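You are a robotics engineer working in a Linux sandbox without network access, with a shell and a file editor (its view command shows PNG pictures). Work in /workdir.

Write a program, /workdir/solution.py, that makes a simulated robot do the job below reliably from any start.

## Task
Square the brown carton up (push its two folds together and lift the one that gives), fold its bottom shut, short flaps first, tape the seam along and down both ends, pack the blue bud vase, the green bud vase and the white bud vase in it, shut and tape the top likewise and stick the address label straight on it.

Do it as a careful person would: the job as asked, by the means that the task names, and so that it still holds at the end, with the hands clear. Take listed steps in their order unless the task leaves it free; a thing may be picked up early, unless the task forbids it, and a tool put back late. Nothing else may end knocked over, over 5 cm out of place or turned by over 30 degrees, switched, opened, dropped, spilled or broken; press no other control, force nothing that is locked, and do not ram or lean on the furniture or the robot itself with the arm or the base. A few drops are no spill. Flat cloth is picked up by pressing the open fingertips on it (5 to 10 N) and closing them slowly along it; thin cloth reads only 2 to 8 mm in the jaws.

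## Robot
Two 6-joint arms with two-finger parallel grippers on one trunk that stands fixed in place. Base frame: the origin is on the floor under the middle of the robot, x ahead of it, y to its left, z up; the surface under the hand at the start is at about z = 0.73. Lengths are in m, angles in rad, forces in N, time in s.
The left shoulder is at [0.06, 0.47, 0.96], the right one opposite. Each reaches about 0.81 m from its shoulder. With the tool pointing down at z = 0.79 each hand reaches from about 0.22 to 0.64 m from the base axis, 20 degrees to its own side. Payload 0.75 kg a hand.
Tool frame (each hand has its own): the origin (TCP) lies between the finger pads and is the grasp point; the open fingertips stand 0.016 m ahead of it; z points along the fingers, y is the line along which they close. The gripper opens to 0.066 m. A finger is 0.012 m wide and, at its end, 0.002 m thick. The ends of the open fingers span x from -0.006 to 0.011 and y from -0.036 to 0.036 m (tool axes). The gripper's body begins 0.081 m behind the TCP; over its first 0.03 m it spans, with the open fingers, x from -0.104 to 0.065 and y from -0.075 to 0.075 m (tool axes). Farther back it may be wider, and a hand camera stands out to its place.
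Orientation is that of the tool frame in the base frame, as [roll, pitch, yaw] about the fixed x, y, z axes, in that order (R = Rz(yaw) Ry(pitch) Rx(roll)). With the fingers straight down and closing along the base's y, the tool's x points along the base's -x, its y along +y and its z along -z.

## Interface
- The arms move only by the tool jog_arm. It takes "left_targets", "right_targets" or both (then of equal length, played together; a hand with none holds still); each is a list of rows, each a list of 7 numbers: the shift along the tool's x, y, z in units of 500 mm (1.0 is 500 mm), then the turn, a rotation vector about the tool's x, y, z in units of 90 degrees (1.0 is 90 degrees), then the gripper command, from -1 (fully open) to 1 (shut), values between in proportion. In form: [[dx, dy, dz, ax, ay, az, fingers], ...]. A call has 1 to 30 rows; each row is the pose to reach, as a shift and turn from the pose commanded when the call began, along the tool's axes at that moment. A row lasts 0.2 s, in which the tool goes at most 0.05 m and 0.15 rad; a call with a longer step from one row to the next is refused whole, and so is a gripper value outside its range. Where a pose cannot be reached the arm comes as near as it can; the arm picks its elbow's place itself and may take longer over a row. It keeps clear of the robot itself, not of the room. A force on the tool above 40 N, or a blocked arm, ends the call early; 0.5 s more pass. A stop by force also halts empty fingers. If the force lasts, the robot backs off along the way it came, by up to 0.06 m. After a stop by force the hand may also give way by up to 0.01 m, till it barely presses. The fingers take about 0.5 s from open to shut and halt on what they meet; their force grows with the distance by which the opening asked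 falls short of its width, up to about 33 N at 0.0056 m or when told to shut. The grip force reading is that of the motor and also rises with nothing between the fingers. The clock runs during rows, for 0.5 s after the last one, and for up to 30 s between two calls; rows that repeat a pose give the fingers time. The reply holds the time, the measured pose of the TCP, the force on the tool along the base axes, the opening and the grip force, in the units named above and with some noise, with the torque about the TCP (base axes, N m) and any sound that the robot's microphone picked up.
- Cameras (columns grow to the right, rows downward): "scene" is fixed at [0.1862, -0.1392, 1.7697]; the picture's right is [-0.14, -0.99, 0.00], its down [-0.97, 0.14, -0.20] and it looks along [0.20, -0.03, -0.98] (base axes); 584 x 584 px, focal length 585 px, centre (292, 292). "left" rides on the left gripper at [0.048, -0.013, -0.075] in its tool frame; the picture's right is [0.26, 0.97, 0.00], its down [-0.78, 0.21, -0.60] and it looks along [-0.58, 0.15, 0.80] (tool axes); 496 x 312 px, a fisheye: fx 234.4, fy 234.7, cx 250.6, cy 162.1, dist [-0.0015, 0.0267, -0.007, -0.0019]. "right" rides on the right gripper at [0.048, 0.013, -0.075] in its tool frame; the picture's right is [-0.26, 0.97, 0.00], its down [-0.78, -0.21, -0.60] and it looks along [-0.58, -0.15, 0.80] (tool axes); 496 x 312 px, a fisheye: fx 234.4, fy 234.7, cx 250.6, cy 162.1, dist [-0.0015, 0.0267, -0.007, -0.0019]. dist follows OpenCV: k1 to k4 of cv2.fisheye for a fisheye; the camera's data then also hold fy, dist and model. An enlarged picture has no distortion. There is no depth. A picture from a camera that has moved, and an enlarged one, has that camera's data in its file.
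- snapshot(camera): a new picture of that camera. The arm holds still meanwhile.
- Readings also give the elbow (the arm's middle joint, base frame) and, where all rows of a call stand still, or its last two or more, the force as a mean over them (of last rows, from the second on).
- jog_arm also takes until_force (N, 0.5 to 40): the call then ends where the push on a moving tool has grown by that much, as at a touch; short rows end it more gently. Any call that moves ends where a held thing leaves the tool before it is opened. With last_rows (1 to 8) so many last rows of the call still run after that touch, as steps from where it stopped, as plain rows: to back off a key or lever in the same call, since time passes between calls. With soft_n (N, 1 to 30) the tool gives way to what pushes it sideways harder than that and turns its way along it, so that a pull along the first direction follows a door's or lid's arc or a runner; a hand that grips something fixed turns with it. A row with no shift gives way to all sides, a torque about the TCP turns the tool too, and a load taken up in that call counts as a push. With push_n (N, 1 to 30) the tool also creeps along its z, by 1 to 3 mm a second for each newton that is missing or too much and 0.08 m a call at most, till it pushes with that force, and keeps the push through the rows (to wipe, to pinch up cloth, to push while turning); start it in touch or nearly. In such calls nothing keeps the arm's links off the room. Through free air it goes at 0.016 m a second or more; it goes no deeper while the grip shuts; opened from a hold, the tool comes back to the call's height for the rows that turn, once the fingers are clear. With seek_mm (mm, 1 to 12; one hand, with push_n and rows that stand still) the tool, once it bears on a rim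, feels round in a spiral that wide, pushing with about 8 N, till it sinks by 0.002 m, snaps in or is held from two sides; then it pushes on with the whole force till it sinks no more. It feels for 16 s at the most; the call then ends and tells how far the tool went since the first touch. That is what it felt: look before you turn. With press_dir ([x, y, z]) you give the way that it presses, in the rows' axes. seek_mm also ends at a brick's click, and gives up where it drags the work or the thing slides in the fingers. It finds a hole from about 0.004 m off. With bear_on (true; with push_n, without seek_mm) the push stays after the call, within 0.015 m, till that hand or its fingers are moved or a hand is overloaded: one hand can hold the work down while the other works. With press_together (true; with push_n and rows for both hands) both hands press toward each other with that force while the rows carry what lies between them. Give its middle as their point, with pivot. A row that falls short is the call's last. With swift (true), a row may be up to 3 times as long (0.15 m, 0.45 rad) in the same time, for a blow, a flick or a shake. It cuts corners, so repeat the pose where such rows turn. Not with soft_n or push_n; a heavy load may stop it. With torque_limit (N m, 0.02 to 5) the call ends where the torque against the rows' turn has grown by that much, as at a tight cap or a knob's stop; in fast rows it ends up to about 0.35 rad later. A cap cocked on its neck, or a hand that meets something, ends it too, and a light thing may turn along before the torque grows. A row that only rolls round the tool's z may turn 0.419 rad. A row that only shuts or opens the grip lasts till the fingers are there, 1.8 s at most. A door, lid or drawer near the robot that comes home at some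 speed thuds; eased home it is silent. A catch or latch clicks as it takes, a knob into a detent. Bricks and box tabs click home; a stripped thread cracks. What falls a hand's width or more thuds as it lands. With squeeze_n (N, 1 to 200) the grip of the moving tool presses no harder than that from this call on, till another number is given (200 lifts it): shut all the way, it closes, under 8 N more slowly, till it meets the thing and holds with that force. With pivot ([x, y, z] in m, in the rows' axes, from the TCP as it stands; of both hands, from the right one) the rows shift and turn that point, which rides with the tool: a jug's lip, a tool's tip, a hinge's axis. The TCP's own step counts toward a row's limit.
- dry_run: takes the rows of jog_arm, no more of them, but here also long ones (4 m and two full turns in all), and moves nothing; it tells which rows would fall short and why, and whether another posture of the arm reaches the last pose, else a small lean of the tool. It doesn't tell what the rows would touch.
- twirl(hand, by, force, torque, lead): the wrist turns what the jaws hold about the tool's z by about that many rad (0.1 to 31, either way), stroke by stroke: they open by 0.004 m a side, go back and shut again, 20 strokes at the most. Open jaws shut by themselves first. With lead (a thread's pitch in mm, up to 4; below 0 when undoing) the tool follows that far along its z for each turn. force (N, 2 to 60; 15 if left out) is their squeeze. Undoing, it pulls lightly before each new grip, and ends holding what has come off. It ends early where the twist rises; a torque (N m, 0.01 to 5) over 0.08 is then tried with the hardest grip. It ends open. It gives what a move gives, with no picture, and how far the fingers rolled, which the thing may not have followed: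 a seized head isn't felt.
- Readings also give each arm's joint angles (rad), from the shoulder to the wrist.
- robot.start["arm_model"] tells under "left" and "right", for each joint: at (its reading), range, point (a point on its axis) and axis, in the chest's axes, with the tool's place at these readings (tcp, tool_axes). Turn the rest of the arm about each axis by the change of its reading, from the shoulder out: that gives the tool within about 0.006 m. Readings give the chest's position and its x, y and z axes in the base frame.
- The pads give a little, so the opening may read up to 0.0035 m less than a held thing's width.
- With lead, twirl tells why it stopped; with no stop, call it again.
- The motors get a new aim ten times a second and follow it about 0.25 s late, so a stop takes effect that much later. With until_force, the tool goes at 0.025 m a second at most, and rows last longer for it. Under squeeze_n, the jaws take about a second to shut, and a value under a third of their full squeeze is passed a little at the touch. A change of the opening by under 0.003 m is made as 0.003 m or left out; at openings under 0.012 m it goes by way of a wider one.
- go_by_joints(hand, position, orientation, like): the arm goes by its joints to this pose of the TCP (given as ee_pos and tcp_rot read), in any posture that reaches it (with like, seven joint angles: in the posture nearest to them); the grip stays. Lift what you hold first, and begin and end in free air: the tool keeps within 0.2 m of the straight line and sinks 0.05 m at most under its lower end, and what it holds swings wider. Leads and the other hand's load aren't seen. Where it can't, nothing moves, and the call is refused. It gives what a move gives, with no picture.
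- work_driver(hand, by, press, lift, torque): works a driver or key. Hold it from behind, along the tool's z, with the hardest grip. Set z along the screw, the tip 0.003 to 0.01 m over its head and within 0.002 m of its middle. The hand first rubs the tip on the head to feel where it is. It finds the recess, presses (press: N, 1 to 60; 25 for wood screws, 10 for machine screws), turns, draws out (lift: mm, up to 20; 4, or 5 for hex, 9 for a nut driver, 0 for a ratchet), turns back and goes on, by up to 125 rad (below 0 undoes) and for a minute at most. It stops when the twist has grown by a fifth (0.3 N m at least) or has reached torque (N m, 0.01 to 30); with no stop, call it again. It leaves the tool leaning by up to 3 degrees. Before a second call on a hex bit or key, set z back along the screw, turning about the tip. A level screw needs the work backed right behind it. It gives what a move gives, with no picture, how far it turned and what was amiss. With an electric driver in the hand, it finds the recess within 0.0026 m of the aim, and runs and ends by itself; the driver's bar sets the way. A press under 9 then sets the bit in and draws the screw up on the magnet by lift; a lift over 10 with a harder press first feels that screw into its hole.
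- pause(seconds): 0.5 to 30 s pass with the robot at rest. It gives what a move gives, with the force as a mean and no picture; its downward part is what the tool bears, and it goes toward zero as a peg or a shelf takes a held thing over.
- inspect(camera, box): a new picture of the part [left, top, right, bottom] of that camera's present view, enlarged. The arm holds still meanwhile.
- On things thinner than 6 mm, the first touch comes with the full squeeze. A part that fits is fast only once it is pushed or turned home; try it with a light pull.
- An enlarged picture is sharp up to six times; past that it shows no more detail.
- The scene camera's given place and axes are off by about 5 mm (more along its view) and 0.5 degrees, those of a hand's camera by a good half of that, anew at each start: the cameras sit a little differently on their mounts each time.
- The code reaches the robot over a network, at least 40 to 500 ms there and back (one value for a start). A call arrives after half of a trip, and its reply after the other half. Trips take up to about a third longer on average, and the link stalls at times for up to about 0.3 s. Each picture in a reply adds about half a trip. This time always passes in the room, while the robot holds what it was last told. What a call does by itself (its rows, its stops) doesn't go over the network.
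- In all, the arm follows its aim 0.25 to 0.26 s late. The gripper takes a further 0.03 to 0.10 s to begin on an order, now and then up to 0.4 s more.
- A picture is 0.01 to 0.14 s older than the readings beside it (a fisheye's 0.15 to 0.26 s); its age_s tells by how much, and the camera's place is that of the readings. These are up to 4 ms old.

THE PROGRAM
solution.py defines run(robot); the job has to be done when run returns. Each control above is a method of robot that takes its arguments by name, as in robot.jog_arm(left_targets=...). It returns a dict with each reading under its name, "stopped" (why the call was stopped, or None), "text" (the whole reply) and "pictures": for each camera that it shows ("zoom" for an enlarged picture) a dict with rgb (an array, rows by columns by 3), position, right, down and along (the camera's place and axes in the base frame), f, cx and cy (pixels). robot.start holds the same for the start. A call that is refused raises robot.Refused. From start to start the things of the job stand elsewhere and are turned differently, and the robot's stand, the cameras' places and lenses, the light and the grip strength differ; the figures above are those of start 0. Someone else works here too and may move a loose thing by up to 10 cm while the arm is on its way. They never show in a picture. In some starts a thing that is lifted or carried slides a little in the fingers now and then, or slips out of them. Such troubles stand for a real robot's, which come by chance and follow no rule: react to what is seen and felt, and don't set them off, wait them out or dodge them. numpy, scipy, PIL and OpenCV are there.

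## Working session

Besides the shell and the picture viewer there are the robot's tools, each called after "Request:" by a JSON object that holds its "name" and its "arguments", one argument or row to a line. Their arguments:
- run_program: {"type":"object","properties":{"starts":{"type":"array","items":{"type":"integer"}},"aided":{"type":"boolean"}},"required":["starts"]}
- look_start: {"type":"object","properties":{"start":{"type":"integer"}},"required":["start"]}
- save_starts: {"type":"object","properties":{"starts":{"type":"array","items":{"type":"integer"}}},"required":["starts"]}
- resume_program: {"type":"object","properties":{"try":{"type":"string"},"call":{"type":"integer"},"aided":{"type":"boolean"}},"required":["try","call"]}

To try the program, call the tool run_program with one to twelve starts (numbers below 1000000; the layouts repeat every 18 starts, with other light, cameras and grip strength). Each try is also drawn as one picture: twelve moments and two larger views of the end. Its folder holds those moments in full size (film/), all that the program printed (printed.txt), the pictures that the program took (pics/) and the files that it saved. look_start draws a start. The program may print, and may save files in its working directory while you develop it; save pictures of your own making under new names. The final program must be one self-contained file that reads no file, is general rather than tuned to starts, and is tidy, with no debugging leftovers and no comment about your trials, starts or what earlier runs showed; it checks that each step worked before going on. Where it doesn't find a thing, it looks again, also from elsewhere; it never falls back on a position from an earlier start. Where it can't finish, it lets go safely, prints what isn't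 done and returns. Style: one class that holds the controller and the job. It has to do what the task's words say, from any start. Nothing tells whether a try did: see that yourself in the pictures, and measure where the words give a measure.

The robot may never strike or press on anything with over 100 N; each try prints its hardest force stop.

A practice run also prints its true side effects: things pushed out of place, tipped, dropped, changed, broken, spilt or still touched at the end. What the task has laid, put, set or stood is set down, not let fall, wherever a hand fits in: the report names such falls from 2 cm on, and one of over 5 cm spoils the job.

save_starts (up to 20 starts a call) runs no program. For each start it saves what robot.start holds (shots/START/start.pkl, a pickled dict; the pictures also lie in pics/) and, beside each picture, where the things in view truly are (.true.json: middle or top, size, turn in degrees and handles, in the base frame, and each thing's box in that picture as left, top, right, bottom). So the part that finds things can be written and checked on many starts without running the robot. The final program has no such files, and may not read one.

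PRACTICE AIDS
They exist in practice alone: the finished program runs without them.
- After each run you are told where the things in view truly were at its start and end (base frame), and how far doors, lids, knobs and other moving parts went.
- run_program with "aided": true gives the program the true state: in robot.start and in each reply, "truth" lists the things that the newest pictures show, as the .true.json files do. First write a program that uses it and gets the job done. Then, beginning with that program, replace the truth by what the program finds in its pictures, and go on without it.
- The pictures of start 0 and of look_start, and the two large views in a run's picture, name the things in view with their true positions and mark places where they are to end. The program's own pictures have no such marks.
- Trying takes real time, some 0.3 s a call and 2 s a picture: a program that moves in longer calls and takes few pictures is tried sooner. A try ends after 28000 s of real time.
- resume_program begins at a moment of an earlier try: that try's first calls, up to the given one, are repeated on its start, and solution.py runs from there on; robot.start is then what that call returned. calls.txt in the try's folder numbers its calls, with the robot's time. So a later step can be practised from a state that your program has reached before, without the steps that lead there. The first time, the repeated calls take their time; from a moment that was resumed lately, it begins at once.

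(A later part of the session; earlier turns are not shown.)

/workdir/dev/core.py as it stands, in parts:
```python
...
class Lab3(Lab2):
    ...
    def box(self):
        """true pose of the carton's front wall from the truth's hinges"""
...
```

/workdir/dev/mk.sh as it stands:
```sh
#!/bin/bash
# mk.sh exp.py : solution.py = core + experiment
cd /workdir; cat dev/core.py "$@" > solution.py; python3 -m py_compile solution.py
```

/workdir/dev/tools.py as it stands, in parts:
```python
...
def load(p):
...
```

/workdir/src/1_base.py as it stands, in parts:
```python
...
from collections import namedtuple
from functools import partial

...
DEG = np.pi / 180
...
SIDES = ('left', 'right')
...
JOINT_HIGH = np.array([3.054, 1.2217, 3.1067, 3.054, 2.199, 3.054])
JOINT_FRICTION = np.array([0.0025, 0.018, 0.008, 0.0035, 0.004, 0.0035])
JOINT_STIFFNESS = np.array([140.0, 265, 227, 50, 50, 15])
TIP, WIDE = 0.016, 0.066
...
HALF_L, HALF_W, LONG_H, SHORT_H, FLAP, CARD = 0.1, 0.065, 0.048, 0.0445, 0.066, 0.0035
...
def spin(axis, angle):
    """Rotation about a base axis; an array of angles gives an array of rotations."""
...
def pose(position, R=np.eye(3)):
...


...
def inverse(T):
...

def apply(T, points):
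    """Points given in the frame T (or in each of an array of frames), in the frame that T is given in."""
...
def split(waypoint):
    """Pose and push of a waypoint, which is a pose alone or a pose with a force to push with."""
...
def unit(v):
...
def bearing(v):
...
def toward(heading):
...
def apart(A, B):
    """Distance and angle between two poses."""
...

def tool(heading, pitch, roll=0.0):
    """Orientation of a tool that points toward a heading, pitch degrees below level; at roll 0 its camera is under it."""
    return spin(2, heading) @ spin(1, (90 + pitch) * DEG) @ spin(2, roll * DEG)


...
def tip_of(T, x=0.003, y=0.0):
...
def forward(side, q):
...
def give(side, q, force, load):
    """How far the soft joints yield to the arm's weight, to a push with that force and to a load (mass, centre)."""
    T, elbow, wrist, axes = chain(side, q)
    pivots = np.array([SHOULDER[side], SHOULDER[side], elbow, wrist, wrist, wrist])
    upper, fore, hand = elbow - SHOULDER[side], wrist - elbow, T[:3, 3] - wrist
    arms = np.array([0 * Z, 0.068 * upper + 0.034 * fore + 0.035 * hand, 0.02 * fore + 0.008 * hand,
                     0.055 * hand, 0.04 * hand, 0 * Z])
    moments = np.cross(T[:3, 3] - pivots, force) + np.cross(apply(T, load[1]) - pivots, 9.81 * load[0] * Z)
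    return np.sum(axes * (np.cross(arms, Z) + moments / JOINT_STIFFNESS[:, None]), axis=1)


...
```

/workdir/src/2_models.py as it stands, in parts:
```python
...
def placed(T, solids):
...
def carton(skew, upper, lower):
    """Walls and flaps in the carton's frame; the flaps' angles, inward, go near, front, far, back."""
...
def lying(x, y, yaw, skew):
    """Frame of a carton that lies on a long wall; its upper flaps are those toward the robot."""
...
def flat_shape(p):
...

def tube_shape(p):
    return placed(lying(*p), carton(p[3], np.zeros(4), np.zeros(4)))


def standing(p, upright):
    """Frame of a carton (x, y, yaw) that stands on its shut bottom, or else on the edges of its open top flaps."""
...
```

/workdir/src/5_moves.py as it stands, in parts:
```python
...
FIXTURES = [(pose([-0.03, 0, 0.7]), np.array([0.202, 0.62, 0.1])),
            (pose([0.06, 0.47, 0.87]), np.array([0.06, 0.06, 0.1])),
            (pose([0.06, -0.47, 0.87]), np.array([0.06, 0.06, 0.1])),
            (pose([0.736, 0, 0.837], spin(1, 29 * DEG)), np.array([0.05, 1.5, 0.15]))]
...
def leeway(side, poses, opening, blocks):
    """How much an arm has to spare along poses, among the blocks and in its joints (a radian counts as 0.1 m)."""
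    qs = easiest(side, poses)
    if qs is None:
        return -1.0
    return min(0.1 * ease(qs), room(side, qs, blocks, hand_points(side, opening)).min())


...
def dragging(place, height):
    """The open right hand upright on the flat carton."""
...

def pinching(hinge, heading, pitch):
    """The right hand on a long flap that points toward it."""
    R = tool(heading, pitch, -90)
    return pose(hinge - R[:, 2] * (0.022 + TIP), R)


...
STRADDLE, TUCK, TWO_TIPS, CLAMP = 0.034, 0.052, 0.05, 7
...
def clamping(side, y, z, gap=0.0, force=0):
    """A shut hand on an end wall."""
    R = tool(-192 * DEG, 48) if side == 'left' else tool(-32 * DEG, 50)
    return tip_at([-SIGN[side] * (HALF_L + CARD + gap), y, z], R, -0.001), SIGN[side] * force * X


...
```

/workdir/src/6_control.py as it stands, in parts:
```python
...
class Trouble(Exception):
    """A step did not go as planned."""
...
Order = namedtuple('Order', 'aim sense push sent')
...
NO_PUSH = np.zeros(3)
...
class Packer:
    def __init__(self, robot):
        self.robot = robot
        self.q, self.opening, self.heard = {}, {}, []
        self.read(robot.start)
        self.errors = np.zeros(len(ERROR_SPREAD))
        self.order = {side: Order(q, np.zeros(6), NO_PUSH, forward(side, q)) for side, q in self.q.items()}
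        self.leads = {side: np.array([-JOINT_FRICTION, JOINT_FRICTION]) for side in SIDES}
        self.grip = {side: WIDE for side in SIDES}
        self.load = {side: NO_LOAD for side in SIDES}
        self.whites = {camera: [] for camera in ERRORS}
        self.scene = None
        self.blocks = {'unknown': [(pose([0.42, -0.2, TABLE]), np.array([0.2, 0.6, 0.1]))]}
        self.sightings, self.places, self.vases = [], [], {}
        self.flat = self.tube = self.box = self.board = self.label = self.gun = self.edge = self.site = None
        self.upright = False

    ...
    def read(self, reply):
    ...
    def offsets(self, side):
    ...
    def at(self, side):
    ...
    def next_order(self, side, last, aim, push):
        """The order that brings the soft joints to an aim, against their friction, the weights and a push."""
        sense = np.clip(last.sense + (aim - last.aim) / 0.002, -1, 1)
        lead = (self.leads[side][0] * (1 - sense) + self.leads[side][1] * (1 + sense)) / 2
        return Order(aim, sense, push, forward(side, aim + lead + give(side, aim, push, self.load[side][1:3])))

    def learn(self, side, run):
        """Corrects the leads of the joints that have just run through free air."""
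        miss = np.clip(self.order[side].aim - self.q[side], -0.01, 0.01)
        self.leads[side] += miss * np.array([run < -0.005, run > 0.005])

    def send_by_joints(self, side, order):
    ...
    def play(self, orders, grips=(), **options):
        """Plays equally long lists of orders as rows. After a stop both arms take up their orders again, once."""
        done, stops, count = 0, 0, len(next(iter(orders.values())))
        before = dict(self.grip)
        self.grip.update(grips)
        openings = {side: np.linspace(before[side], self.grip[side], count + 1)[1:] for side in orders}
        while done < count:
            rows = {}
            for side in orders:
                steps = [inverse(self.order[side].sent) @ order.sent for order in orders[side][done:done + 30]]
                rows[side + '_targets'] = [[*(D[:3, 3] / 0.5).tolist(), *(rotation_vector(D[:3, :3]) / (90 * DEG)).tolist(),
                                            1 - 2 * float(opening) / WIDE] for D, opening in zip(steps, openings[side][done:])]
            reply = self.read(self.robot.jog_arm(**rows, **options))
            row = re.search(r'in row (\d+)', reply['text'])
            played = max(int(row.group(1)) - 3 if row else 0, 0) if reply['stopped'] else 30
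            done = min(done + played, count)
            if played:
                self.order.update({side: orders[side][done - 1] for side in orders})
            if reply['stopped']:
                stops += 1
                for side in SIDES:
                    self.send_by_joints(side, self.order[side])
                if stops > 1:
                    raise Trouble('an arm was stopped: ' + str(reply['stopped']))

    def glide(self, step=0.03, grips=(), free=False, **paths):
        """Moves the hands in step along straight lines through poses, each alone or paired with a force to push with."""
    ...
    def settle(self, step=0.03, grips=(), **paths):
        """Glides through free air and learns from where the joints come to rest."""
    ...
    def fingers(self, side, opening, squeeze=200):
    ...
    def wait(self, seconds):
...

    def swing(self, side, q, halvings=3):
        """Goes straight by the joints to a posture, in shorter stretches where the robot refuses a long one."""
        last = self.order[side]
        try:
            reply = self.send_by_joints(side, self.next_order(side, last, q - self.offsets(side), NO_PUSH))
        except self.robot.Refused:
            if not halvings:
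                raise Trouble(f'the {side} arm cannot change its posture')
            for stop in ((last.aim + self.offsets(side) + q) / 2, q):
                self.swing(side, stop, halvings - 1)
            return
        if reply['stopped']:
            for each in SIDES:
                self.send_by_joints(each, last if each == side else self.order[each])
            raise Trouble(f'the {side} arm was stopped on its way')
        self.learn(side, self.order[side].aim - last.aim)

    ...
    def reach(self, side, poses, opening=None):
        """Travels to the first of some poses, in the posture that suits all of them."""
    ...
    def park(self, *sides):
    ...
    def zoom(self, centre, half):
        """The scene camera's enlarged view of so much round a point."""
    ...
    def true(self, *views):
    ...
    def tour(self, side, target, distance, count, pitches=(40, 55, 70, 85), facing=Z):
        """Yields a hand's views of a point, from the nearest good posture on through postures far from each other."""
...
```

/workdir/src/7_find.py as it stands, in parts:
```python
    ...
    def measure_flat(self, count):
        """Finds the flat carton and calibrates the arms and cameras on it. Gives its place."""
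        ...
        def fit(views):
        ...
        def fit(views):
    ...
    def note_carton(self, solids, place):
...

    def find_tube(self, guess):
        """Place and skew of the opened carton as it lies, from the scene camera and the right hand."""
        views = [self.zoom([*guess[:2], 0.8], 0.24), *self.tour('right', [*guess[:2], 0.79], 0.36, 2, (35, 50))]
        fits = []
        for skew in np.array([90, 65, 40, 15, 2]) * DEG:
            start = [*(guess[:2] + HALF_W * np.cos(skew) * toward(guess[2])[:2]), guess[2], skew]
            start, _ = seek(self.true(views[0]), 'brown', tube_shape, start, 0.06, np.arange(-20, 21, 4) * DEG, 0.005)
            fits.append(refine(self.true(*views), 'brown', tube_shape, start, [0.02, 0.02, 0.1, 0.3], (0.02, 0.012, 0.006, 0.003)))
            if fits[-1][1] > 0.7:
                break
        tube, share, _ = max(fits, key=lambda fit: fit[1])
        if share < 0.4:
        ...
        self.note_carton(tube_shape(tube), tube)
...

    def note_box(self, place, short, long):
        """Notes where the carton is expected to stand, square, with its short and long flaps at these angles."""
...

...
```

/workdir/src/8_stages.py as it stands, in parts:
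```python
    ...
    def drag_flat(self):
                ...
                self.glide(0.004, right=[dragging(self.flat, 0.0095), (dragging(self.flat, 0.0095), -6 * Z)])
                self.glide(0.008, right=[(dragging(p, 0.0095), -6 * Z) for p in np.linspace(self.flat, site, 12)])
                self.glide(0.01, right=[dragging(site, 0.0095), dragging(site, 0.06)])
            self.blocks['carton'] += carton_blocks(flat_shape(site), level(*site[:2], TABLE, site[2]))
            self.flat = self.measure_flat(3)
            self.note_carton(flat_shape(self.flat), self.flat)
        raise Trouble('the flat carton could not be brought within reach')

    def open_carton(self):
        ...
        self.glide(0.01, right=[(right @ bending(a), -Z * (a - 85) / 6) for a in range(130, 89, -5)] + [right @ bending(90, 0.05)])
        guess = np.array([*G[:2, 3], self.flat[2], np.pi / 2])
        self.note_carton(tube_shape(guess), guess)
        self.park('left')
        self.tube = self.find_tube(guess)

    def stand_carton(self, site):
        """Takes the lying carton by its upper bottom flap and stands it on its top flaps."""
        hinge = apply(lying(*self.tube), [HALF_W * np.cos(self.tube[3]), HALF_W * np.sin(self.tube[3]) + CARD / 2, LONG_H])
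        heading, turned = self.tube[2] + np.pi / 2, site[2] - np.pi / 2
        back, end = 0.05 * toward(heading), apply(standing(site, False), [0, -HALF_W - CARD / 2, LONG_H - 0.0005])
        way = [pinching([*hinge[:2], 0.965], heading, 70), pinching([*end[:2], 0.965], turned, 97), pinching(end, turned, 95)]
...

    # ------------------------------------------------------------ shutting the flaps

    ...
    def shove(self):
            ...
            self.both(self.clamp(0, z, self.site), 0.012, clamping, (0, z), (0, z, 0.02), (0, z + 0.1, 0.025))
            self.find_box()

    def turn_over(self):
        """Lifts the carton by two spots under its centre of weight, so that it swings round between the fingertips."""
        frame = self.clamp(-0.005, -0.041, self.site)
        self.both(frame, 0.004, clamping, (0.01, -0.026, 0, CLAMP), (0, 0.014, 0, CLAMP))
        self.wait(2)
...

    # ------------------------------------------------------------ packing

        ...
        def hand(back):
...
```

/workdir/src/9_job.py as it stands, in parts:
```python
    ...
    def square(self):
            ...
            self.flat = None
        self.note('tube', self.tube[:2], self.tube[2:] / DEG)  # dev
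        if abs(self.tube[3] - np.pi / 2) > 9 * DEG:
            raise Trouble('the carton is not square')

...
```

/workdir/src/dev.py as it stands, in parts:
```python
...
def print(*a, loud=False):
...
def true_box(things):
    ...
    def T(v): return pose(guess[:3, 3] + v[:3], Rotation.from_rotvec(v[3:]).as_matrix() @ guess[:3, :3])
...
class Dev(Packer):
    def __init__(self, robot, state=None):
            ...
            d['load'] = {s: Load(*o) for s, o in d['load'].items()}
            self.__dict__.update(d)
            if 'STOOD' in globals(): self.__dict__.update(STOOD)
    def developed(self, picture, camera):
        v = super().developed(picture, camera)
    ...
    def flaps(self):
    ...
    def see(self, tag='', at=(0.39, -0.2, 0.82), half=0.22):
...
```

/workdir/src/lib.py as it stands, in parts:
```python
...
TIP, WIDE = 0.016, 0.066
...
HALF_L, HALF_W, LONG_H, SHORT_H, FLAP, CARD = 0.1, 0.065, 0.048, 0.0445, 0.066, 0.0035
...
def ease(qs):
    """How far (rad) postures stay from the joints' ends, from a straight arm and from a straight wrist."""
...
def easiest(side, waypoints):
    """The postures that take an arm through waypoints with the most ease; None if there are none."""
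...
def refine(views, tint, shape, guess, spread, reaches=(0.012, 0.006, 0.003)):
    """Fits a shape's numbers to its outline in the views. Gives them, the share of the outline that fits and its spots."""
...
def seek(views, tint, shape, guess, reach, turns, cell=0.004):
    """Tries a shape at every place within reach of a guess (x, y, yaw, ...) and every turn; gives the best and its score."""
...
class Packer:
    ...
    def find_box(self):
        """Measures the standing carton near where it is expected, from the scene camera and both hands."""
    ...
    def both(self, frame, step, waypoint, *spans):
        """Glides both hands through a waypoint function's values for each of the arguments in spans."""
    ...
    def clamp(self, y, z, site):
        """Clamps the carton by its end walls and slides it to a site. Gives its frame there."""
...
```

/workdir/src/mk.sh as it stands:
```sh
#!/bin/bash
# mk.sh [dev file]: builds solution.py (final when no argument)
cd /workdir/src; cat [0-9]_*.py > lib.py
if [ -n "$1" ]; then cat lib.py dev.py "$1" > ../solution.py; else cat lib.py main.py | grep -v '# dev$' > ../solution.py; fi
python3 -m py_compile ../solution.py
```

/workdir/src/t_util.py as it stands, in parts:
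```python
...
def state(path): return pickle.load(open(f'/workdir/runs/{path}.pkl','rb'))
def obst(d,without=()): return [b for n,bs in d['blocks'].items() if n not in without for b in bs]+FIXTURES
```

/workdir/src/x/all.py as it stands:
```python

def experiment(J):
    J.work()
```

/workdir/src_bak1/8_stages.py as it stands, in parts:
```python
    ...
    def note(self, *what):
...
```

```bash
cd /workdir/src; cat > ed.py <<'E'
def sub(f,a,b,n=1):
    s=open(f).read(); assert s.count(a)>=1,(f,a); assert n!=1 or s.count(a)==1,('many',f,a); open(f,'w').write(s.replace(a,b))
def between(f,start,end,new):
    s=open(f).read(); i=s.index(start); j=s.index(end,i+1) if end else len(s); open(f,'w').write(s[:i]+new+s[j:])
E
python3 - <<'E'
from ed import *
sub('1_base.py','JOINT_FRICTION = np.array([0.0025, 0.018, 0.008, 0.0035, 0.004, 0.0035])','JOINT_FRICTION = np.array([0.003, 0.009, 0.009, 0.0033, 0.0048, 0.004])\nLOAD_FRICTION = np.array([0, 0.487, 0, 0, 0, 0])')
sub('1_base.py','0.068 * upper + 0.034 * fore + 0.035 * hand, 0.02 * fore + 0.008 * hand','0.059 * upper + 0.046 * fore + 0.012 * hand, 0.019 * fore + 0.008 * hand')
sub('6_control.py','self.leads = {side: np.array([-JOINT_FRICTION, JOINT_FRICTION]) for side in SIDES}','self.leads = {side: np.zeros((2, 6)) for side in SIDES}')
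sub('6_control.py','''        lead = (self.leads[side][0] * (1 - sense) + self.leads[side][1] * (1 + sense)) / 2
        return Order(aim, sense, push, forward(side, aim + lead + give(side, aim, push, self.load[side][1:3])))
''','''        sag, bend = (give(side, aim, force, self.load[side][1:3]) for force in (NO_PUSH, push))
        friction = sense * (JOINT_FRICTION + LOAD_FRICTION * np.abs(sag))
        lead = (self.leads[side][0] * (1 - sense) + self.leads[side][1] * (1 + sense)) / 2
        return Order(aim, sense, push, forward(side, aim + bend + friction + lead))
''')
sub('6_control.py','''        miss = np.clip(self.order[side].aim - self.q[side], -0.01, 0.01)
        self.leads[side] += miss * np.array([run < -0.005, run > 0.005])
''','''        miss = np.clip(self.order[side].aim - self.q[side], -0.008, 0.008)
        self.leads[side] += 0.6 * miss * np.array([run < -0.005, run > 0.005])
''')
sub('dev.py',"self.__dict__.update(d)\n","self.__dict__.update(d)\n            if self.leads['left'][1, 1] > 0.011: self.leads = {side: np.zeros((2, 6)) for side in SIDES}\n")
sub('5_moves.py','R = tool(-192 * DEG, 48) if side == \'left\' else tool(-32 * DEG, 50)','R = tool(-192 * DEG, 48) if side == \'left\' else tool(-28 * DEG, 48)')
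E
cat > x/turn1.py <<'E'
STATE='088_start1999/m6'; LOUD=True
def experiment(J):
    J.find_box()
    def s(t):
        J.zoom(np.array([0.39,-0.2,0.82]),0.25)
        B=true_box(J.robot.things); z=frame[:3,:3].T@B[:3,2]
        B = B @ pose(0 * Z, spin(2, np.pi * (B[:3, 0] @ toward(J.box[2]) < 0)))
        print(t,'rot %.0f'%(np.arctan2(-z[1],-z[2])/DEG),'zc %.3f'%B[2,3],[np.round(apply(inverse(B), tip_of(J.at(s_), -0.001)) * 1000).tolist() for s_ in SIDES],[np.round(apply(inverse(frame), tip_of(J.at(s_), -0.001)) * 1000).tolist() for s_ in SIDES])
    frame = J.clamp(-0.008, -0.034, J.site); s('clamped')
    J.both(frame, 0.004, clamping, (0.007, -0.02, 0, CLAMP)); s('a')
    J.both(frame, 0.006, clamping, (0, 0.024, 0, CLAMP))
    for k in range(7): s('b')
    J.both(frame, 0.005, clamping, (-0.018, 0.006, 0, CLAMP)); s('d')
    J.both(frame, 0.005, clamping, (0.008, -0.031, 0, CLAMP)); s('e')
E
./mk.sh x/turn1.py
```

```text
(no output)
```

Request:
{"name": "resume_program", "arguments": {
  "try": "088_start1999",
  "call": 493,
  "aided": true
}}

```text
start 1999: the program ran to its end; ended at 939 s after 36 calls; force stops 0; side effects: parcel right is still touched; parcel left is still touched; parcel left top is still touched; picture: runs/091_start1999/film.png
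truly, at the start (base frame, m): bud vase middle [0.342, 0.19, 0.777], turned 94.0 degrees; brown carton inside top [0.433, -0.186, 0.798], turned -123.0 degrees; bud vase middle [0.357, 0.094, 0.777], turned 94.0 degrees; bud vase middle [0.431, 0.152, 0.777], turned 94.0 degrees; address label middle [0.561, 0.0, 0.805], turned -103.0 degrees; vase board middle [0.388, 0.144, 0.736], turned -86.0 degrees; brown carton front bottom flap middle [0.4, -0.164, 0.732], turned to 0.0 degrees (shut 90.0, open 0.0); brown carton left bottom flap middle [0.422, -0.137, 0.738], turned to 0.0 degrees (shut 90.0, open 0.0); brown carton back bottom flap middle [0.328, -0.272, 0.74], turned to 0.0 degrees (shut 90.0, open 0.0); brown carton right bottom flap middle [0.312, -0.304, 0.734], turned to -0.0 degrees (shut 90.0, open 0.0); label feeder middle [0.592, -0.007, 0.767], turned -103.0 degrees; brown carton left wall middle [0.487, -0.179, 0.738], turned to 2.0 degrees (shut 90.0, open 0.0); brown carton back wall middle [0.396, -0.317, 0.74], turned to 178.0 degrees (shut 90.0, open 0.0); brown carton left top flap middle [0.552, -0.222, 0.738], turned to 0.0 degrees (shut 90.0, open 0.0); brown carton front top flap middle [0.535, -0.254, 0.732], turned to 0.0 degrees (shut 90.0, open 0.0); brown carton back top flap middle [0.464, -0.362, 0.74], turned to 0.0 degrees (shut 90.0, open 0.0)
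truly, at the end (base frame, m): brown carton middle [0.438, -0.117, 0.78], turned -36.0 degrees; bud vase middle [0.34, 0.232, 0.777], turned 94.0 degrees; brown carton inside top [0.399, -0.171, 0.738], turned -36.0 degrees; bud vase middle [0.354, 0.136, 0.777], turned 94.0 degrees; bud vase middle [0.429, 0.194, 0.777], turned 93.0 degrees; address label middle [0.561, 0.0, 0.805], turned -103.0 degrees; brown carton left top flap middle [0.317, -0.111, 0.857], turned to 0.0 degrees (shut 90.0, open 0.0); brown carton right top flap middle [0.481, -0.232, 0.857], turned to 0.0 degrees (shut 90.0, open 0.0); brown carton right wall middle [0.481, -0.232, 0.78], turned to 89.5 degrees (shut 90.0, open 0.0); brown carton left wall middle [0.317, -0.111, 0.78], turned to 89.5 degrees (shut 90.0, open 0.0); brown carton right bottom flap middle [0.454, -0.212, 0.736], turned to 89.9 degrees (shut 90.0, open 0.0); brown carton left bottom flap middle [0.344, -0.131, 0.736], turned to 89.9 degrees (shut 90.0, open 0.0); brown carton back top flap middle [0.36, -0.226, 0.861], turned to 0.1 degrees (shut 90.0, open 0.0); brown carton back wall middle [0.36, -0.226, 0.78], turned to 90.5 degrees (shut 90.0, open 0.0); brown carton back bottom flap middle [0.379, -0.199, 0.732], turned to 90.2 degrees (shut 90.0, open 0.0); brown carton front top flap middle [0.438, -0.118, 0.861], turned to 1.0 degrees (shut 90.0, open 0.0)
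truly, parts that move: brown carton front bottom flap turns from 90 (shut) to 0 (open) degrees: 0 at the start, 0 to 90.3 on the way, 90.3 at the end; brown carton left bottom flap turns from 90 (shut) to 0 (open) degrees: 0 at the start, 0 to 90 on the way, 89.9 at the end; brown carton back bottom flap turns from 90 (shut) to 0 (open) degrees: 0 at the start, 0 to 90.3 on the way, 90.2 at the end; brown carton right bottom flap turns from 90 (shut) to 0 (open) degrees: -0 at the start, -0 to 90 on the way, 89.9 at the end; brown carton left wall turns from 90 (shut) to 0 (open) degrees: 2 at the start, 2 to 89.5 on the way, 89.5 at the end; brown carton back wall turns from 90 (shut) to 0 (open) degrees: 178 at the start, 90.5 to 178 on the way, 90.5 at the end; brown carton left top flap turns from 90 (shut) to 0 (open) degrees: 0 at the start, 0 to 0 on the way, 0 at the end; brown carton front top flap turns from 90 (shut) to 0 (open) degrees: 0 at the start, 0 to 1 on the way, 1 at the end
   box [ 0.39  -0.183] [144.024  89.398  89.769  84.36   89.815  84.869] 0.7744510978043913
   still [-0.327 -0.223] [ 0.968 -0.844  0.     0.     0.     0.111] 0.7581699346405228
clamped rot 0 zc 0.845 [[107.0, 12.0, 38.0], [-102.0, 12.0, 34.0]] [[106.0, -3.0, -38.0], [-103.0, -5.0, -33.0]]
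a rot 6 zc 0.854 [[107.0, 11.0, 32.0], [-103.0, 12.0, 35.0]] [[106.0, 8.0, -25.0], [-104.0, 10.0, -20.0]]
b rot 157 zc 0.822 [[106.0, 26.0, 41.0], [-103.0, 21.0, 38.0]] [[105.0, 3.0, 21.0], [-104.0, 2.0, 25.0]]
b rot 157 zc 0.822 [[106.0, 26.0, 41.0], [-103.0, 21.0, 38.0]] [[105.0, 3.0, 21.0], [-104.0, 2.0, 25.0]]
b rot 157 zc 0.822 [[107.0, 25.0, 41.0], [-103.0, 21.0, 37.0]] [[105.0, 3.0, 21.0], [-104.0, 2.0, 25.0]]
b rot 157 zc 0.822 [[107.0, 25.0, 41.0], [-103.0, 21.0, 37.0]] [[105.0, 3.0, 21.0], [-104.0, 2.0, 25.0]]
b rot 157 zc 0.822 [[107.0, 25.0, 41.0], [-103.0, 21.0, 37.0]] [[105.0, 3.0, 21.0], [-104.0, 2.0, 25.0]]
b rot 157 zc 0.823 [[107.0, 25.0, 40.0], [-103.0, 21.0, 37.0]] [[105.0, 3.0, 21.0], [-104.0, 2.0, 25.0]]
b rot 157 zc 0.823 [[107.0, 25.0, 40.0], [-103.0, 21.0, 36.0]] [[105.0, 3.0, 21.0], [-104.0, 2.0, 25.0]]
d rot 158 zc 0.804 [[106.0, 26.0, 42.0], [-103.0, 21.0, 37.0]] [[104.0, -14.0, 5.0], [-105.0, -15.0, 6.0]]
e rot 180 zc 0.780 [[105.0, 26.0, 42.0], [-103.0, 21.0, 35.0]] [[103.0, 13.0, -22.0], [-105.0, 9.0, -29.0]]
end 938.6 calls 529 real 28 step 6
```

```bash
cd /workdir/src
python3 - <<'E'
from ed import *
sub('2_models.py','''def tube_shape(p):
    return placed(lying(*p), carton(p[3], np.zeros(4), np.zeros(4)))
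''','''def tube_shape(p, shut):
    return placed(lying(*p), carton(p[3], np.zeros(4), np.full(4, np.pi / 2 * shut)))
''')
between('7_find.py','    def find_tube(self, guess):','    def note_box(','''    def note_tube(self, tube):
        self.tube = np.array(tube)
        self.note_carton(tube_shape(self.tube, self.upright), self.tube)

    def find_tube(self):
        """Measures the opened carton as it lies, from the scene camera and the right hand."""
        guess, shape = self.tube, partial(tube_shape, shut=self.upright)
        self.park('left')
        views = [*self.tour('right', [*guess[:2], 0.79], 0.36, 2, (35, 50))]
        self.park('right')
        views.append(self.zoom([*guess[:2], 0.8], 0.3))
        fits = []
        for skew in np.array([90] if self.upright else [90, 65, 40, 15]) * DEG:
            start = [*(guess[:2] + HALF_W * np.cos(skew) * toward(guess[2])[:2]), guess[2], skew]
            start, _ = seek(self.true(views[-1]), 'brown', shape, start, 0.12, np.arange(-40, 41, 4) * DEG, 0.005)
            fits.append(refine(self.true(*views), 'brown', shape, start, [0.02, 0.02, 0.1, 0.3], (0.02, 0.012, 0.006, 0.003)))
            if fits[-1][1] > 0.7:
                break
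        tube, share, _ = max(fits, key=lambda fit: fit[1])
        self.note('tube', tube[:2], tube[2:] / DEG, share)  # dev
        if share < 0.4:
            raise Trouble('the lying carton was not found')
        self.note_tube(tube)

''')
sub('8_stages.py','''        guess = np.array([*G[:2, 3], self.flat[2], np.pi / 2])
        self.note_carton(tube_shape(guess), guess)
        self.park('left')
        self.tube = self.find_tube(guess)
''','''        self.note_tube([*G[:2, 3], self.flat[2], np.pi / 2])
''')
sub('8_stages.py','"""Takes the lying carton by its upper bottom flap and stands it on its top flaps."""','"""Takes the lying carton by the upper flap on the robot\'s side and stands it on its other end."""')
sub('8_stages.py','apply(standing(site, False), [0, -HALF_W','apply(standing(site, self.upright), [0, -HALF_W')
between('8_stages.py','    def turn_over(self):','    # ------------------------------------------------------------ packing','''    def lay_down(self):
        """Lifts the carton by two spots near its front wall, so that it turns between the fingertips onto its back wall."""
        frame = self.clamp(0.043, -0.005, self.site)
        self.both(frame, 0.005, clamping, (0.03, 0.028, 0, CLAMP), (0.005, 0.044, 0, CLAMP))
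        self.wait(1)
        self.both(frame, 0.005, clamping, (-0.005, 0.035, 0, CLAMP), (-0.027, 0, 0, CLAMP))
        self.both(frame, 0.008, clamping, (-0.027, 0), (-0.027, 0, 0.02), (-0.02, 0.08, 0.025))
        self.upright = True
        self.note_tube([*apply(frame, -0.032 * Y)[:2], self.site[2] - np.pi, np.pi / 2])

''')
sub('9_job.py','''        self.note('tube', self.tube[:2], self.tube[2:] / DEG)  # dev
''','''        self.find_tube()
''')
sub('9_job.py','''        self.find_box()
        self.turn_over()
        self.find_box()
''','''        self.find_box()
        self.lay_down()
        self.find_tube()
        self.stand_carton(self.site)
        self.find_box()
''')
sub('5_moves.py','''def pinching(hinge''','''def dragging_way(place, site):
    """That hand's poses and pushes. The carton turns with it only while it slides, so it also runs in small circles."""
    parts = np.linspace(0, 1, 13 + int(abs(site[2] - place[2]) / (1.3 * DEG)))[:, None]
    phase = np.arange(len(parts))[:, None] * np.pi / 4
    radius = min(0.007, 0.05 * abs(site[2] - place[2])) * np.minimum(1, np.minimum(phase, phase[::-1]) / np.pi)
    places = place + np.minimum(1.15 * parts, 1) * (site - place) + radius * (np.cos(phase) * X + np.sin(phase) * Y)
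    pulls = 2.5 * unit(np.diff(places, axis=0) * [1, 1, 0])
    return [(dragging(spot, 0.0095), pull - 6 * Z) for spot, pull in zip(places[1:], pulls)]


def pinching(hinge''')
sub('8_stages.py','self.glide(0.008, right=[(dragging(p, 0.0095), -6 * Z) for p in np.linspace(self.flat, site, 12)])','self.glide(0.009, right=dragging_way(self.flat, site))')
sub('8_stages.py','''            self.flat = self.measure_flat(3)
            self.note_carton(flat_shape(self.flat), self.flat)
        raise''','''            before = self.flat  # dev
            self.flat = self.measure_flat(3)
            self.note('dragged', before * [1000, 1000, 1 / DEG], site * [1000, 1000, 1 / DEG], (self.flat - site) * [1000, 1000, 1 / DEG], margin)  # dev
            self.note_carton(flat_shape(self.flat), self.flat)
        raise''')
between('6_control.py','    def swing(self, side, q, halvings=3):','        if reply[\'stopped\']:\n            for each','''    def swing(self, side, q, halvings=4):
        """Goes straight by the joints to a posture, in shorter stretches where it is far or the robot refuses."""
        last, reply = self.order[side], None
        if np.abs(q - last.aim).max() < 2.6:
            with suppress(self.robot.Refused):
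                reply = self.send_by_joints(side, self.next_order(side, last, q - self.offsets(side), NO_PUSH))
        if reply is None:
            if not halvings:
                raise Trouble(f'the {side} arm cannot change its posture')
            for stop in ((last.aim + self.offsets(side) + q) / 2, q):
                self.swing(side, stop, halvings - 1)
            return
''')
sub('1_base.py','from functools','from contextlib import suppress\nfrom functools')
E
cat > x/turn1.py <<'E'
STATE='088_start1999/m6'; LOUD=True
def experiment(J):
    J.find_box()
    def s(t):
        J.zoom(np.array([0.39,-0.2,0.82]),0.25)
        B=true_box(J.robot.things); z=frame[:3,:3].T@B[:3,2]
        B = B @ pose(0 * Z, spin(2, np.pi * (B[:3, 0] @ toward(J.box[2]) < 0)))
        print(t,'rot %.0f'%(np.arctan2(-z[1],-z[2])/DEG),'zc %.3f'%B[2,3],[np.round(apply(inverse(B), tip_of(J.at(s_), -0.001)) * 1000).tolist() for s_ in SIDES],[np.round(apply(inverse(frame), tip_of(J.at(s_), -0.001)) * 1000).tolist() for s_ in SIDES])
    frame=standing(J.site,False)
    both=J.both
    def spy(*a): both(*a); s(str(a[-1]))
    J.both=spy
    J.lay_down(); del J.both
    print(J.tube); J.find_tube(); J.see()
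    J.stand_carton(J.site); J.find_box(); J.see()
E
./mk.sh x/turn1.py
```

```text
(no output)
```

Request:
{"name": "resume_program", "arguments": {
  "try": "088_start1999",
  "call": 493,
  "aided": true
}}

```text
start 1999: the program ran to its end; ended at 966 s after 46 calls; force stops 0; side effects: parcel front top is still touched; picture: runs/092_start1999/film.png
truly, at the start (base frame, m): bud vase middle [0.342, 0.19, 0.777], turned 94.0 degrees; brown carton inside top [0.433, -0.186, 0.798], turned -123.0 degrees; bud vase middle [0.357, 0.094, 0.777], turned 94.0 degrees; bud vase middle [0.431, 0.152, 0.777], turned 94.0 degrees; address label middle [0.561, 0.0, 0.805], turned -103.0 degrees; vase board middle [0.388, 0.144, 0.736], turned -86.0 degrees; brown carton front bottom flap middle [0.4, -0.164, 0.732], turned to 0.0 degrees (shut 90.0, open 0.0); brown carton left bottom flap middle [0.422, -0.137, 0.738], turned to 0.0 degrees (shut 90.0, open 0.0); brown carton back bottom flap middle [0.328, -0.272, 0.74], turned to 0.0 degrees (shut 90.0, open 0.0); brown carton right bottom flap middle [0.312, -0.304, 0.734], turned to -0.0 degrees (shut 90.0, open 0.0); label feeder middle [0.592, -0.007, 0.767], turned -103.0 degrees; brown carton left wall middle [0.487, -0.179, 0.738], turned to 2.0 degrees (shut 90.0, open 0.0); brown carton back wall middle [0.396, -0.317, 0.74], turned to 178.0 degrees (shut 90.0, open 0.0); brown carton left top flap middle [0.552, -0.222, 0.738], turned to 0.0 degrees (shut 90.0, open 0.0); brown carton front top flap middle [0.535, -0.254, 0.732], turned to 0.0 degrees (shut 90.0, open 0.0); brown carton back top flap middle [0.464, -0.362, 0.74], turned to 0.0 degrees (shut 90.0, open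 0.0)
truly, at the end (base frame, m): brown carton middle [0.417, -0.147, 0.867], turned -36.0 degrees; bud vase middle [0.34, 0.232, 0.777], turned 94.0 degrees; brown carton inside top [0.44, -0.114, 0.799], turned -36.0 degrees; bud vase middle [0.354, 0.136, 0.777], turned 94.0 degrees; bud vase middle [0.429, 0.194, 0.777], turned 93.0 degrees; address label middle [0.561, 0.0, 0.805], turned -103.0 degrees; brown carton front top flap middle [0.371, -0.211, 0.881], turned to -21.8 degrees (shut 90.0, open 0.0); brown carton left top flap middle [0.288, -0.153, 0.802], turned to -0.0 degrees (shut 90.0, open 0.0); brown carton right top flap middle [0.454, -0.271, 0.802], turned to 0.0 degrees (shut 90.0, open 0.0); brown carton front bottom flap middle [0.444, -0.109, 0.832], turned to 90.3 degrees (shut 90.0, open 0.0); brown carton back top flap middle [0.368, -0.217, 0.735], turned to 0.1 degrees (shut 90.0, open 0.0); brown carton left wall middle [0.333, -0.09, 0.8], turned to 89.5 degrees (shut 90.0, open 0.0); brown carton right wall middle [0.499, -0.208, 0.8], turned to 89.5 degrees (shut 90.0, open 0.0); brown carton left bottom flap middle [0.386, -0.073, 0.799], turned to 89.9 degrees (shut 90.0, open 0.0); brown carton right bottom flap middle [0.498, -0.153, 0.799], turned to 89.9 degrees (shut 90.0, open 0.0); brown carton back wall middle [0.415, -0.15, 0.733], turned to 90.5 degrees (shut 90.0, open 0.0)
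truly, parts that move: brown carton front bottom flap turns from 90 (shut) to 0 (open) degrees: 0 at the start, 0 to 90.3 on the way, 90.3 at the end; brown carton left bottom flap turns from 90 (shut) to 0 (open) degrees: 0 at the start, 0 to 90 on the way, 89.9 at the end; brown carton back bottom flap turns from 90 (shut) to 0 (open) degrees: 0 at the start, 0 to 90.3 on the way, 90.2 at the end; brown carton right bottom flap turns from 90 (shut) to 0 (open) degrees: -0 at the start, -0 to 90 on the way, 89.9 at the end; brown carton left wall turns from 90 (shut) to 0 (open) degrees: 2 at the start, 2 to 89.5 on the way, 89.5 at the end; brown carton back wall turns from 90 (shut) to 0 (open) degrees: 178 at the start, 90.5 to 178 on the way, 90.5 at the end; brown carton left top flap turns from 90 (shut) to 0 (open) degrees: 0 at the start, 0 to 0 on the way, -0 at the end; brown carton front top flap turns from 90 (shut) to 0 (open) degrees: 0 at the start, -21.8 to 1 on the way, -21.8 at the end
   box [ 0.39  -0.183] [144.015  89.476  89.957  84.101  89.682  84.896] 0.7777777777777778
   still [-0.258 -0.095] [ 0.897 -0.892  0.     0.     0.    -0.084] 0.7756410256410257
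(0.043, -0.005, 0, 7) rot 0 zc 0.845 [[107.0, -42.0, 7.0], [-103.0, -39.0, 5.0]] [[104.0, 52.0, -8.0], [-107.0, 45.0, -2.0]]
(0.005, 0.044, 0, 7) rot -92 zc 0.842 [[107.0, -46.0, 5.0], [-102.0, -43.0, 3.0]] [[105.0, 8.0, 41.0], [-104.0, 8.0, 44.0]]
(-0.027, 0, 0, 7) rot -90 zc 0.799 [[107.0, -45.0, 5.0], [-102.0, -43.0, 2.0]] [[105.0, -24.0, -1.0], [-104.0, -24.0, -0.0]]
(-0.02, 0.08, 0.025) rot -90 zc 0.798 [[131.0, -126.0, 9.0], [-127.0, -126.0, 9.0]] [[128.0, -20.0, 79.0], [-130.0, -20.0, 81.0]]
[ 0.409 -0.154 -0.628  1.571]
   tube [ 0.408 -0.154] [-35.218  91.632] 0.8490990990990991
 [957] : bbf=90.2 btf=0.1 bw=90.5 fbf=90.3 ftf=1.0 lbf=89.9 ltf=0.0 lw=89.5 rtf=0.0 box [ 0.409 -0.158  0.799] yaw -35.9 z [-0.59 -0.81 -0.  ]
   pinch 0.0032
Traceback (most recent call last):
  File "solution.py", line 2126, in run
    try: experiment(job)
         ~~~~~~~~~~^^^^^
  File "solution.py", line 2144, in experiment
    J.stand_carton(J.site); J.find_box(); J.see()
    ~~~~~~~~~~~~~~^^^^^^^^
  File "solution.py", line 1500, in stand_carton
    self.glide(0.02, right=way)
    ~~~~~~~~~~^^^^^^^^^^^^^^^^^
  File "solution.py", line 1081, in glide
    raise Trouble(f'the {side} arm cannot reach a pose')
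<run_path>.Trouble: the right arm cannot reach a pose

end 965.7 calls 539 real 36 step 6
```

```bash
cd /workdir/src; cat > t24.py <<'E'
from t_util import *
d=state('088_start1999/m6'); blocks=obst(d,['carton'])
def way(tube,site,upright,roll,top,p1=70,p2=97):
    def pin(hinge,heading,pitch):
        R=tool(heading,pitch,roll); return pose(np.array(hinge) - R[:, 2] * (0.022 + TIP), R)
    hinge = apply(lying(*tube), [HALF_W * np.cos(tube[3]), HALF_W * np.sin(tube[3]) + CARD / 2, LONG_H])
    heading, turned = tube[2] + np.pi / 2, site[2] - np.pi / 2
    back, end = 0.05 * toward(heading), apply(standing(site, upright), [0, -HALF_W - CARD / 2, LONG_H - 0.0005])
    W=[pin(hinge-back+0.06*Z,heading,30),pin(hinge-back,heading,30),pin(hinge,heading,30),pin([*hinge[:2],top],heading,p1),pin([*end[:2],top],turned,p2),pin(end,turned,95),pin(end+0.09*Z,turned,85)]
    return [W[0]]+[T for a,b in zip(W,W[1:]) for T in between(a,b,6)]
for site in ([0.39,-0.183,144*DEG],[0.42,-0.22,135*DEG],[0.41,-0.2,158*DEG],[0.38,-0.24,150*DEG]):
    tube=np.array([*apply(standing(site,False),-0.032*Y)[:2],site[2]-np.pi,np.pi/2])
    for roll in (-90,90):
        for top in (0.965,0.92):
            W=way(tube,site,True,roll,top); qs=easiest('right',W)
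            print(site,roll,top,None if qs is None else (round(ease(qs),2),qs[::6,3:].round(1).tolist()))
E
python3 t24.py | cut -c1-230
```

```text
[0.39, -0.183, 2.5132741228718345] -90 0.965 (np.float64(-0.11), [[-1.2, -0.5, -0.8], [-0.8, -0.7, -1.2], [-0.7, -0.6, -1.2], [-3.0, -1.0, 1.2], [-3.2, -1.8, 1.4], [-3.2, -1.4, 1.4], [-3.1, -1.3, 1.4]])
[0.39, -0.183, 2.5132741228718345] -90 0.92 (np.float64(-0.11), [[-1.2, -0.5, -0.8], [-0.8, -0.7, -1.2], [-0.7, -0.6, -1.2], [-3.0, -0.8, 1.2], [-3.2, -1.7, 1.4], [-3.2, -1.4, 1.4], [-3.1, -1.3, 1.4]])
[0.39, -0.183, 2.5132741228718345] 90 0.965 (np.float64(0.2), [[2.0, 0.5, -0.8], [2.4, 0.7, -1.2], [2.5, 0.6, -1.2], [0.1, 1.0, 1.2], [-0.0, 1.8, 1.4], [-0.0, 1.4, 1.4], [0.0, 1.3, 1.4]])
[0.39, -0.183, 2.5132741228718345] 90 0.92 (np.float64(0.2), [[2.0, 0.5, -0.8], [2.4, 0.7, -1.2], [2.5, 0.6, -1.2], [0.1, 0.8, 1.2], [-0.0, 1.7, 1.4], [-0.0, 1.4, 1.4], [0.0, 1.3, 1.4]])
[0.42, -0.22, 2.356194490192345] -90 0.965 (np.float64(-0.11), [[-1.0, -0.5, -0.8], [-0.6, -0.7, -1.3], [-0.5, -0.6, -1.3], [-3.0, -1.0, 1.3], [-3.2, -1.8, 1.4], [-3.2, -1.4, 1.4], [-3.1, -1.3, 1.4]])
[0.42, -0.22, 2.356194490192345] -90 0.92 (np.float64(-0.11), [[-1.0, -0.5, -0.8], [-0.6, -0.7, -1.3], [-0.5, -0.6, -1.3], [-3.0, -0.8, 1.3], [-3.2, -1.7, 1.4], [-3.2, -1.4, 1.4], [-3.1, -1.3, 1.4]])
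[0.42, -0.22, 2.356194490192345] 90 0.965 (np.float64(0.15), [[2.1, 0.5, -0.8], [2.5, 0.7, -1.3], [2.6, 0.6, -1.3], [0.1, 1.0, 1.3], [-0.0, 1.8, 1.4], [-0.0, 1.4, 1.4], [0.0, 1.3, 1.4]])
[0.42, -0.22, 2.356194490192345] 90 0.92 (np.float64(0.14), [[2.1, 0.5, -0.8], [2.5, 0.7, -1.3], [2.6, 0.6, -1.3], [0.1, 0.8, 1.3], [-0.0, 1.7, 1.4], [-0.0, 1.4, 1.4], [0.0, 1.3, 1.4]])
[0.41, -0.2, 2.7576202181510405] -90 0.965 (np.float64(-0.14), [[-1.7, -0.9, -0.7], [-1.4, -0.9, -1.0], [-1.3, -0.8, -1.0], [-2.9, -1.1, 0.8], [-3.2, -1.8, 1.1], [-3.2, -1.3, 1.1], [-3.1, -1.3, 1.1]])
[0.41, -0.2, 2.7576202181510405] -90 0.92 (np.float64(-0.14), [[-1.7, -0.9, -0.7], [-1.4, -0.9, -1.0], [-1.3, -0.8, -1.0], [-2.9, -0.9, 0.8], [-3.2, -1.7, 1.1], [-3.2, -1.3, 1.1], [-3.1, -1.3, 1.1]])
[0.41, -0.2, 2.7576202181510405] 90 0.965 (np.float64(0.24), [[1.5, 0.9, -0.7], [1.7, 0.9, -1.0], [1.8, 0.8, -1.0], [0.2, 1.1, 0.8], [-0.1, 1.8, 1.1], [-0.0, 1.3, 1.1], [0.0, 1.3, 1.1]])
[0.41, -0.2, 2.7576202181510405] 90 0.92 (np.float64(0.41), [[1.5, 0.9, -0.7], [1.7, 0.9, -1.0], [1.8, 0.8, -1.0], [0.3, 0.9, 0.8], [-0.1, 1.7, 1.1], [-0.0, 1.3, 1.1], [0.0, 1.3, 1.1]])
[0.38, -0.24, 2.6179938779914944] -90 0.965 (np.float64(-0.13), [[-1.6, -0.9, -0.7], [-1.3, -0.9, -1.1], [-1.2, -0.8, -1.1], [-2.9, -1.0, 0.9], [-3.2, -1.7, 1.2], [-3.2, -1.2, 1.2], [-3.1, -1.2, 1.2]])
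[0.38, -0.24, 2.6179938779914944] -90 0.92 (np.float64(-0.13), [[-1.6, -0.9, -0.7], [-1.3, -0.9, -1.1], [-1.2, -0.8, -1.1], [-2.9, -0.9, 0.9], [-3.2, -1.5, 1.2], [-3.2, -1.2, 1.2], [-3.1, -1.2, 1.2]])
[0.38, -0.24, 2.6179938779914944] 90 0.965 (np.float64(0.39), [[1.5, 0.9, -0.7], [1.8, 0.9, -1.1], [2.0, 0.8, -1.1], [0.2, 1.0, 0.9], [-0.0, 1.7, 1.2], [-0.0, 1.2, 1.2], [0.0, 1.2, 1.2]])
[0.38, -0.24, 2.6179938779914944] 90 0.92 (np.float64(0.39), [[1.5, 0.9, -0.7], [1.8, 0.9, -1.1], [2.0, 0.8, -1.1], [0.2, 0.9, 0.9], [-0.0, 1.5, 1.2], [-0.0, 1.2, 1.2], [0.0, 1.2, 1.2]])
```

```bash
cd /workdir/src; python3 - <<'E'
from ed import *
sub('5_moves.py','''def pinching(hinge, heading, pitch):
    """The right hand on a long flap that points toward it."""
    R = tool(heading, pitch, -90)
    return pose(hinge - R[:, 2] * (0.022 + TIP), R)
''','''def pinching(hinge, heading, pitch, roll=-90):
    """The right hand on a long flap that points toward it."""
    R = tool(heading, pitch, roll)
    return pose(hinge - R[:, 2] * (0.022 + TIP), R)


def standing_way(tube, frame, roll):
    """That hand's poses on the way to the lying carton's upper flap (four), till the carton stands in a frame, and away."""
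    hinge = apply(lying(*tube), [HALF_W * np.cos(tube[3]), HALF_W * np.sin(tube[3]) + CARD / 2, LONG_H])
    end = apply(frame, [0, -HALF_W - CARD / 2, LONG_H - 0.0005])
    heading, turned, top = tube[2] + np.pi / 2, bearing(-frame[:3, 1]), max(end[2], 0.86) + 0.073
    back = 0.05 * toward(heading)
    spots = [(hinge + offset, heading, 30) for offset in (0.06 * Z - back, -0.008 * Z - back, -0.008 * Z, 0 * Z)]
    spots += [([*hinge[:2], top], heading, 70), ([*end[:2], top], turned, 97), (end, turned, 95), (end + 0.09 * Z, turned, 85)]
    return [pinching(*spot, roll) for spot in spots]
''')
sub('1_base.py','''def tool(heading''','''def filled(waypoints):
    """The poses of waypoints, with more on the straight ways between them."""
    poses = [split(waypoint)[0] for waypoint in waypoints]
    return poses[:1] + [T for A, B in zip(poses, poses[1:]) for T in between(A, B, 1 + int(np.divide(apart(A, B), (0.04, 0.15)).max()))]


def tool(heading''')
sub('6_control.py','qs = easiest(side, poses)\n        if qs is None or ease(qs) < -0.12','qs = easiest(side, filled(poses))\n        if qs is None or ease(qs) < -0.12')
between('8_stages.py','        hinge = apply(lying(*self.tube)','    # ------------------------------------------------------------ shutting the flaps','''        ways = [standing_way(self.tube, standing(site, self.upright), roll) for roll in (-90, 90)]
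        way = max(ways, key=lambda each: leeway('right', filled(each), 0, FIXTURES))
        self.reach('right', way, WIDE)
        self.settle(right=way[1])
        self.glide(0.012, right=way[2:4])
        self.fingers('right', 0)
        self.note('pinch', self.opening['right'], [leeway('right', filled(each), 0, FIXTURES) for each in ways])  # dev
        self.glide(0.02, right=way[4:7])
        self.fingers('right', 0.033)
        self.glide(right=way[7])
        self.note_box(site, 0, 0)

''')
E
./mk.sh x/all.py
```

```text
(no output)
```

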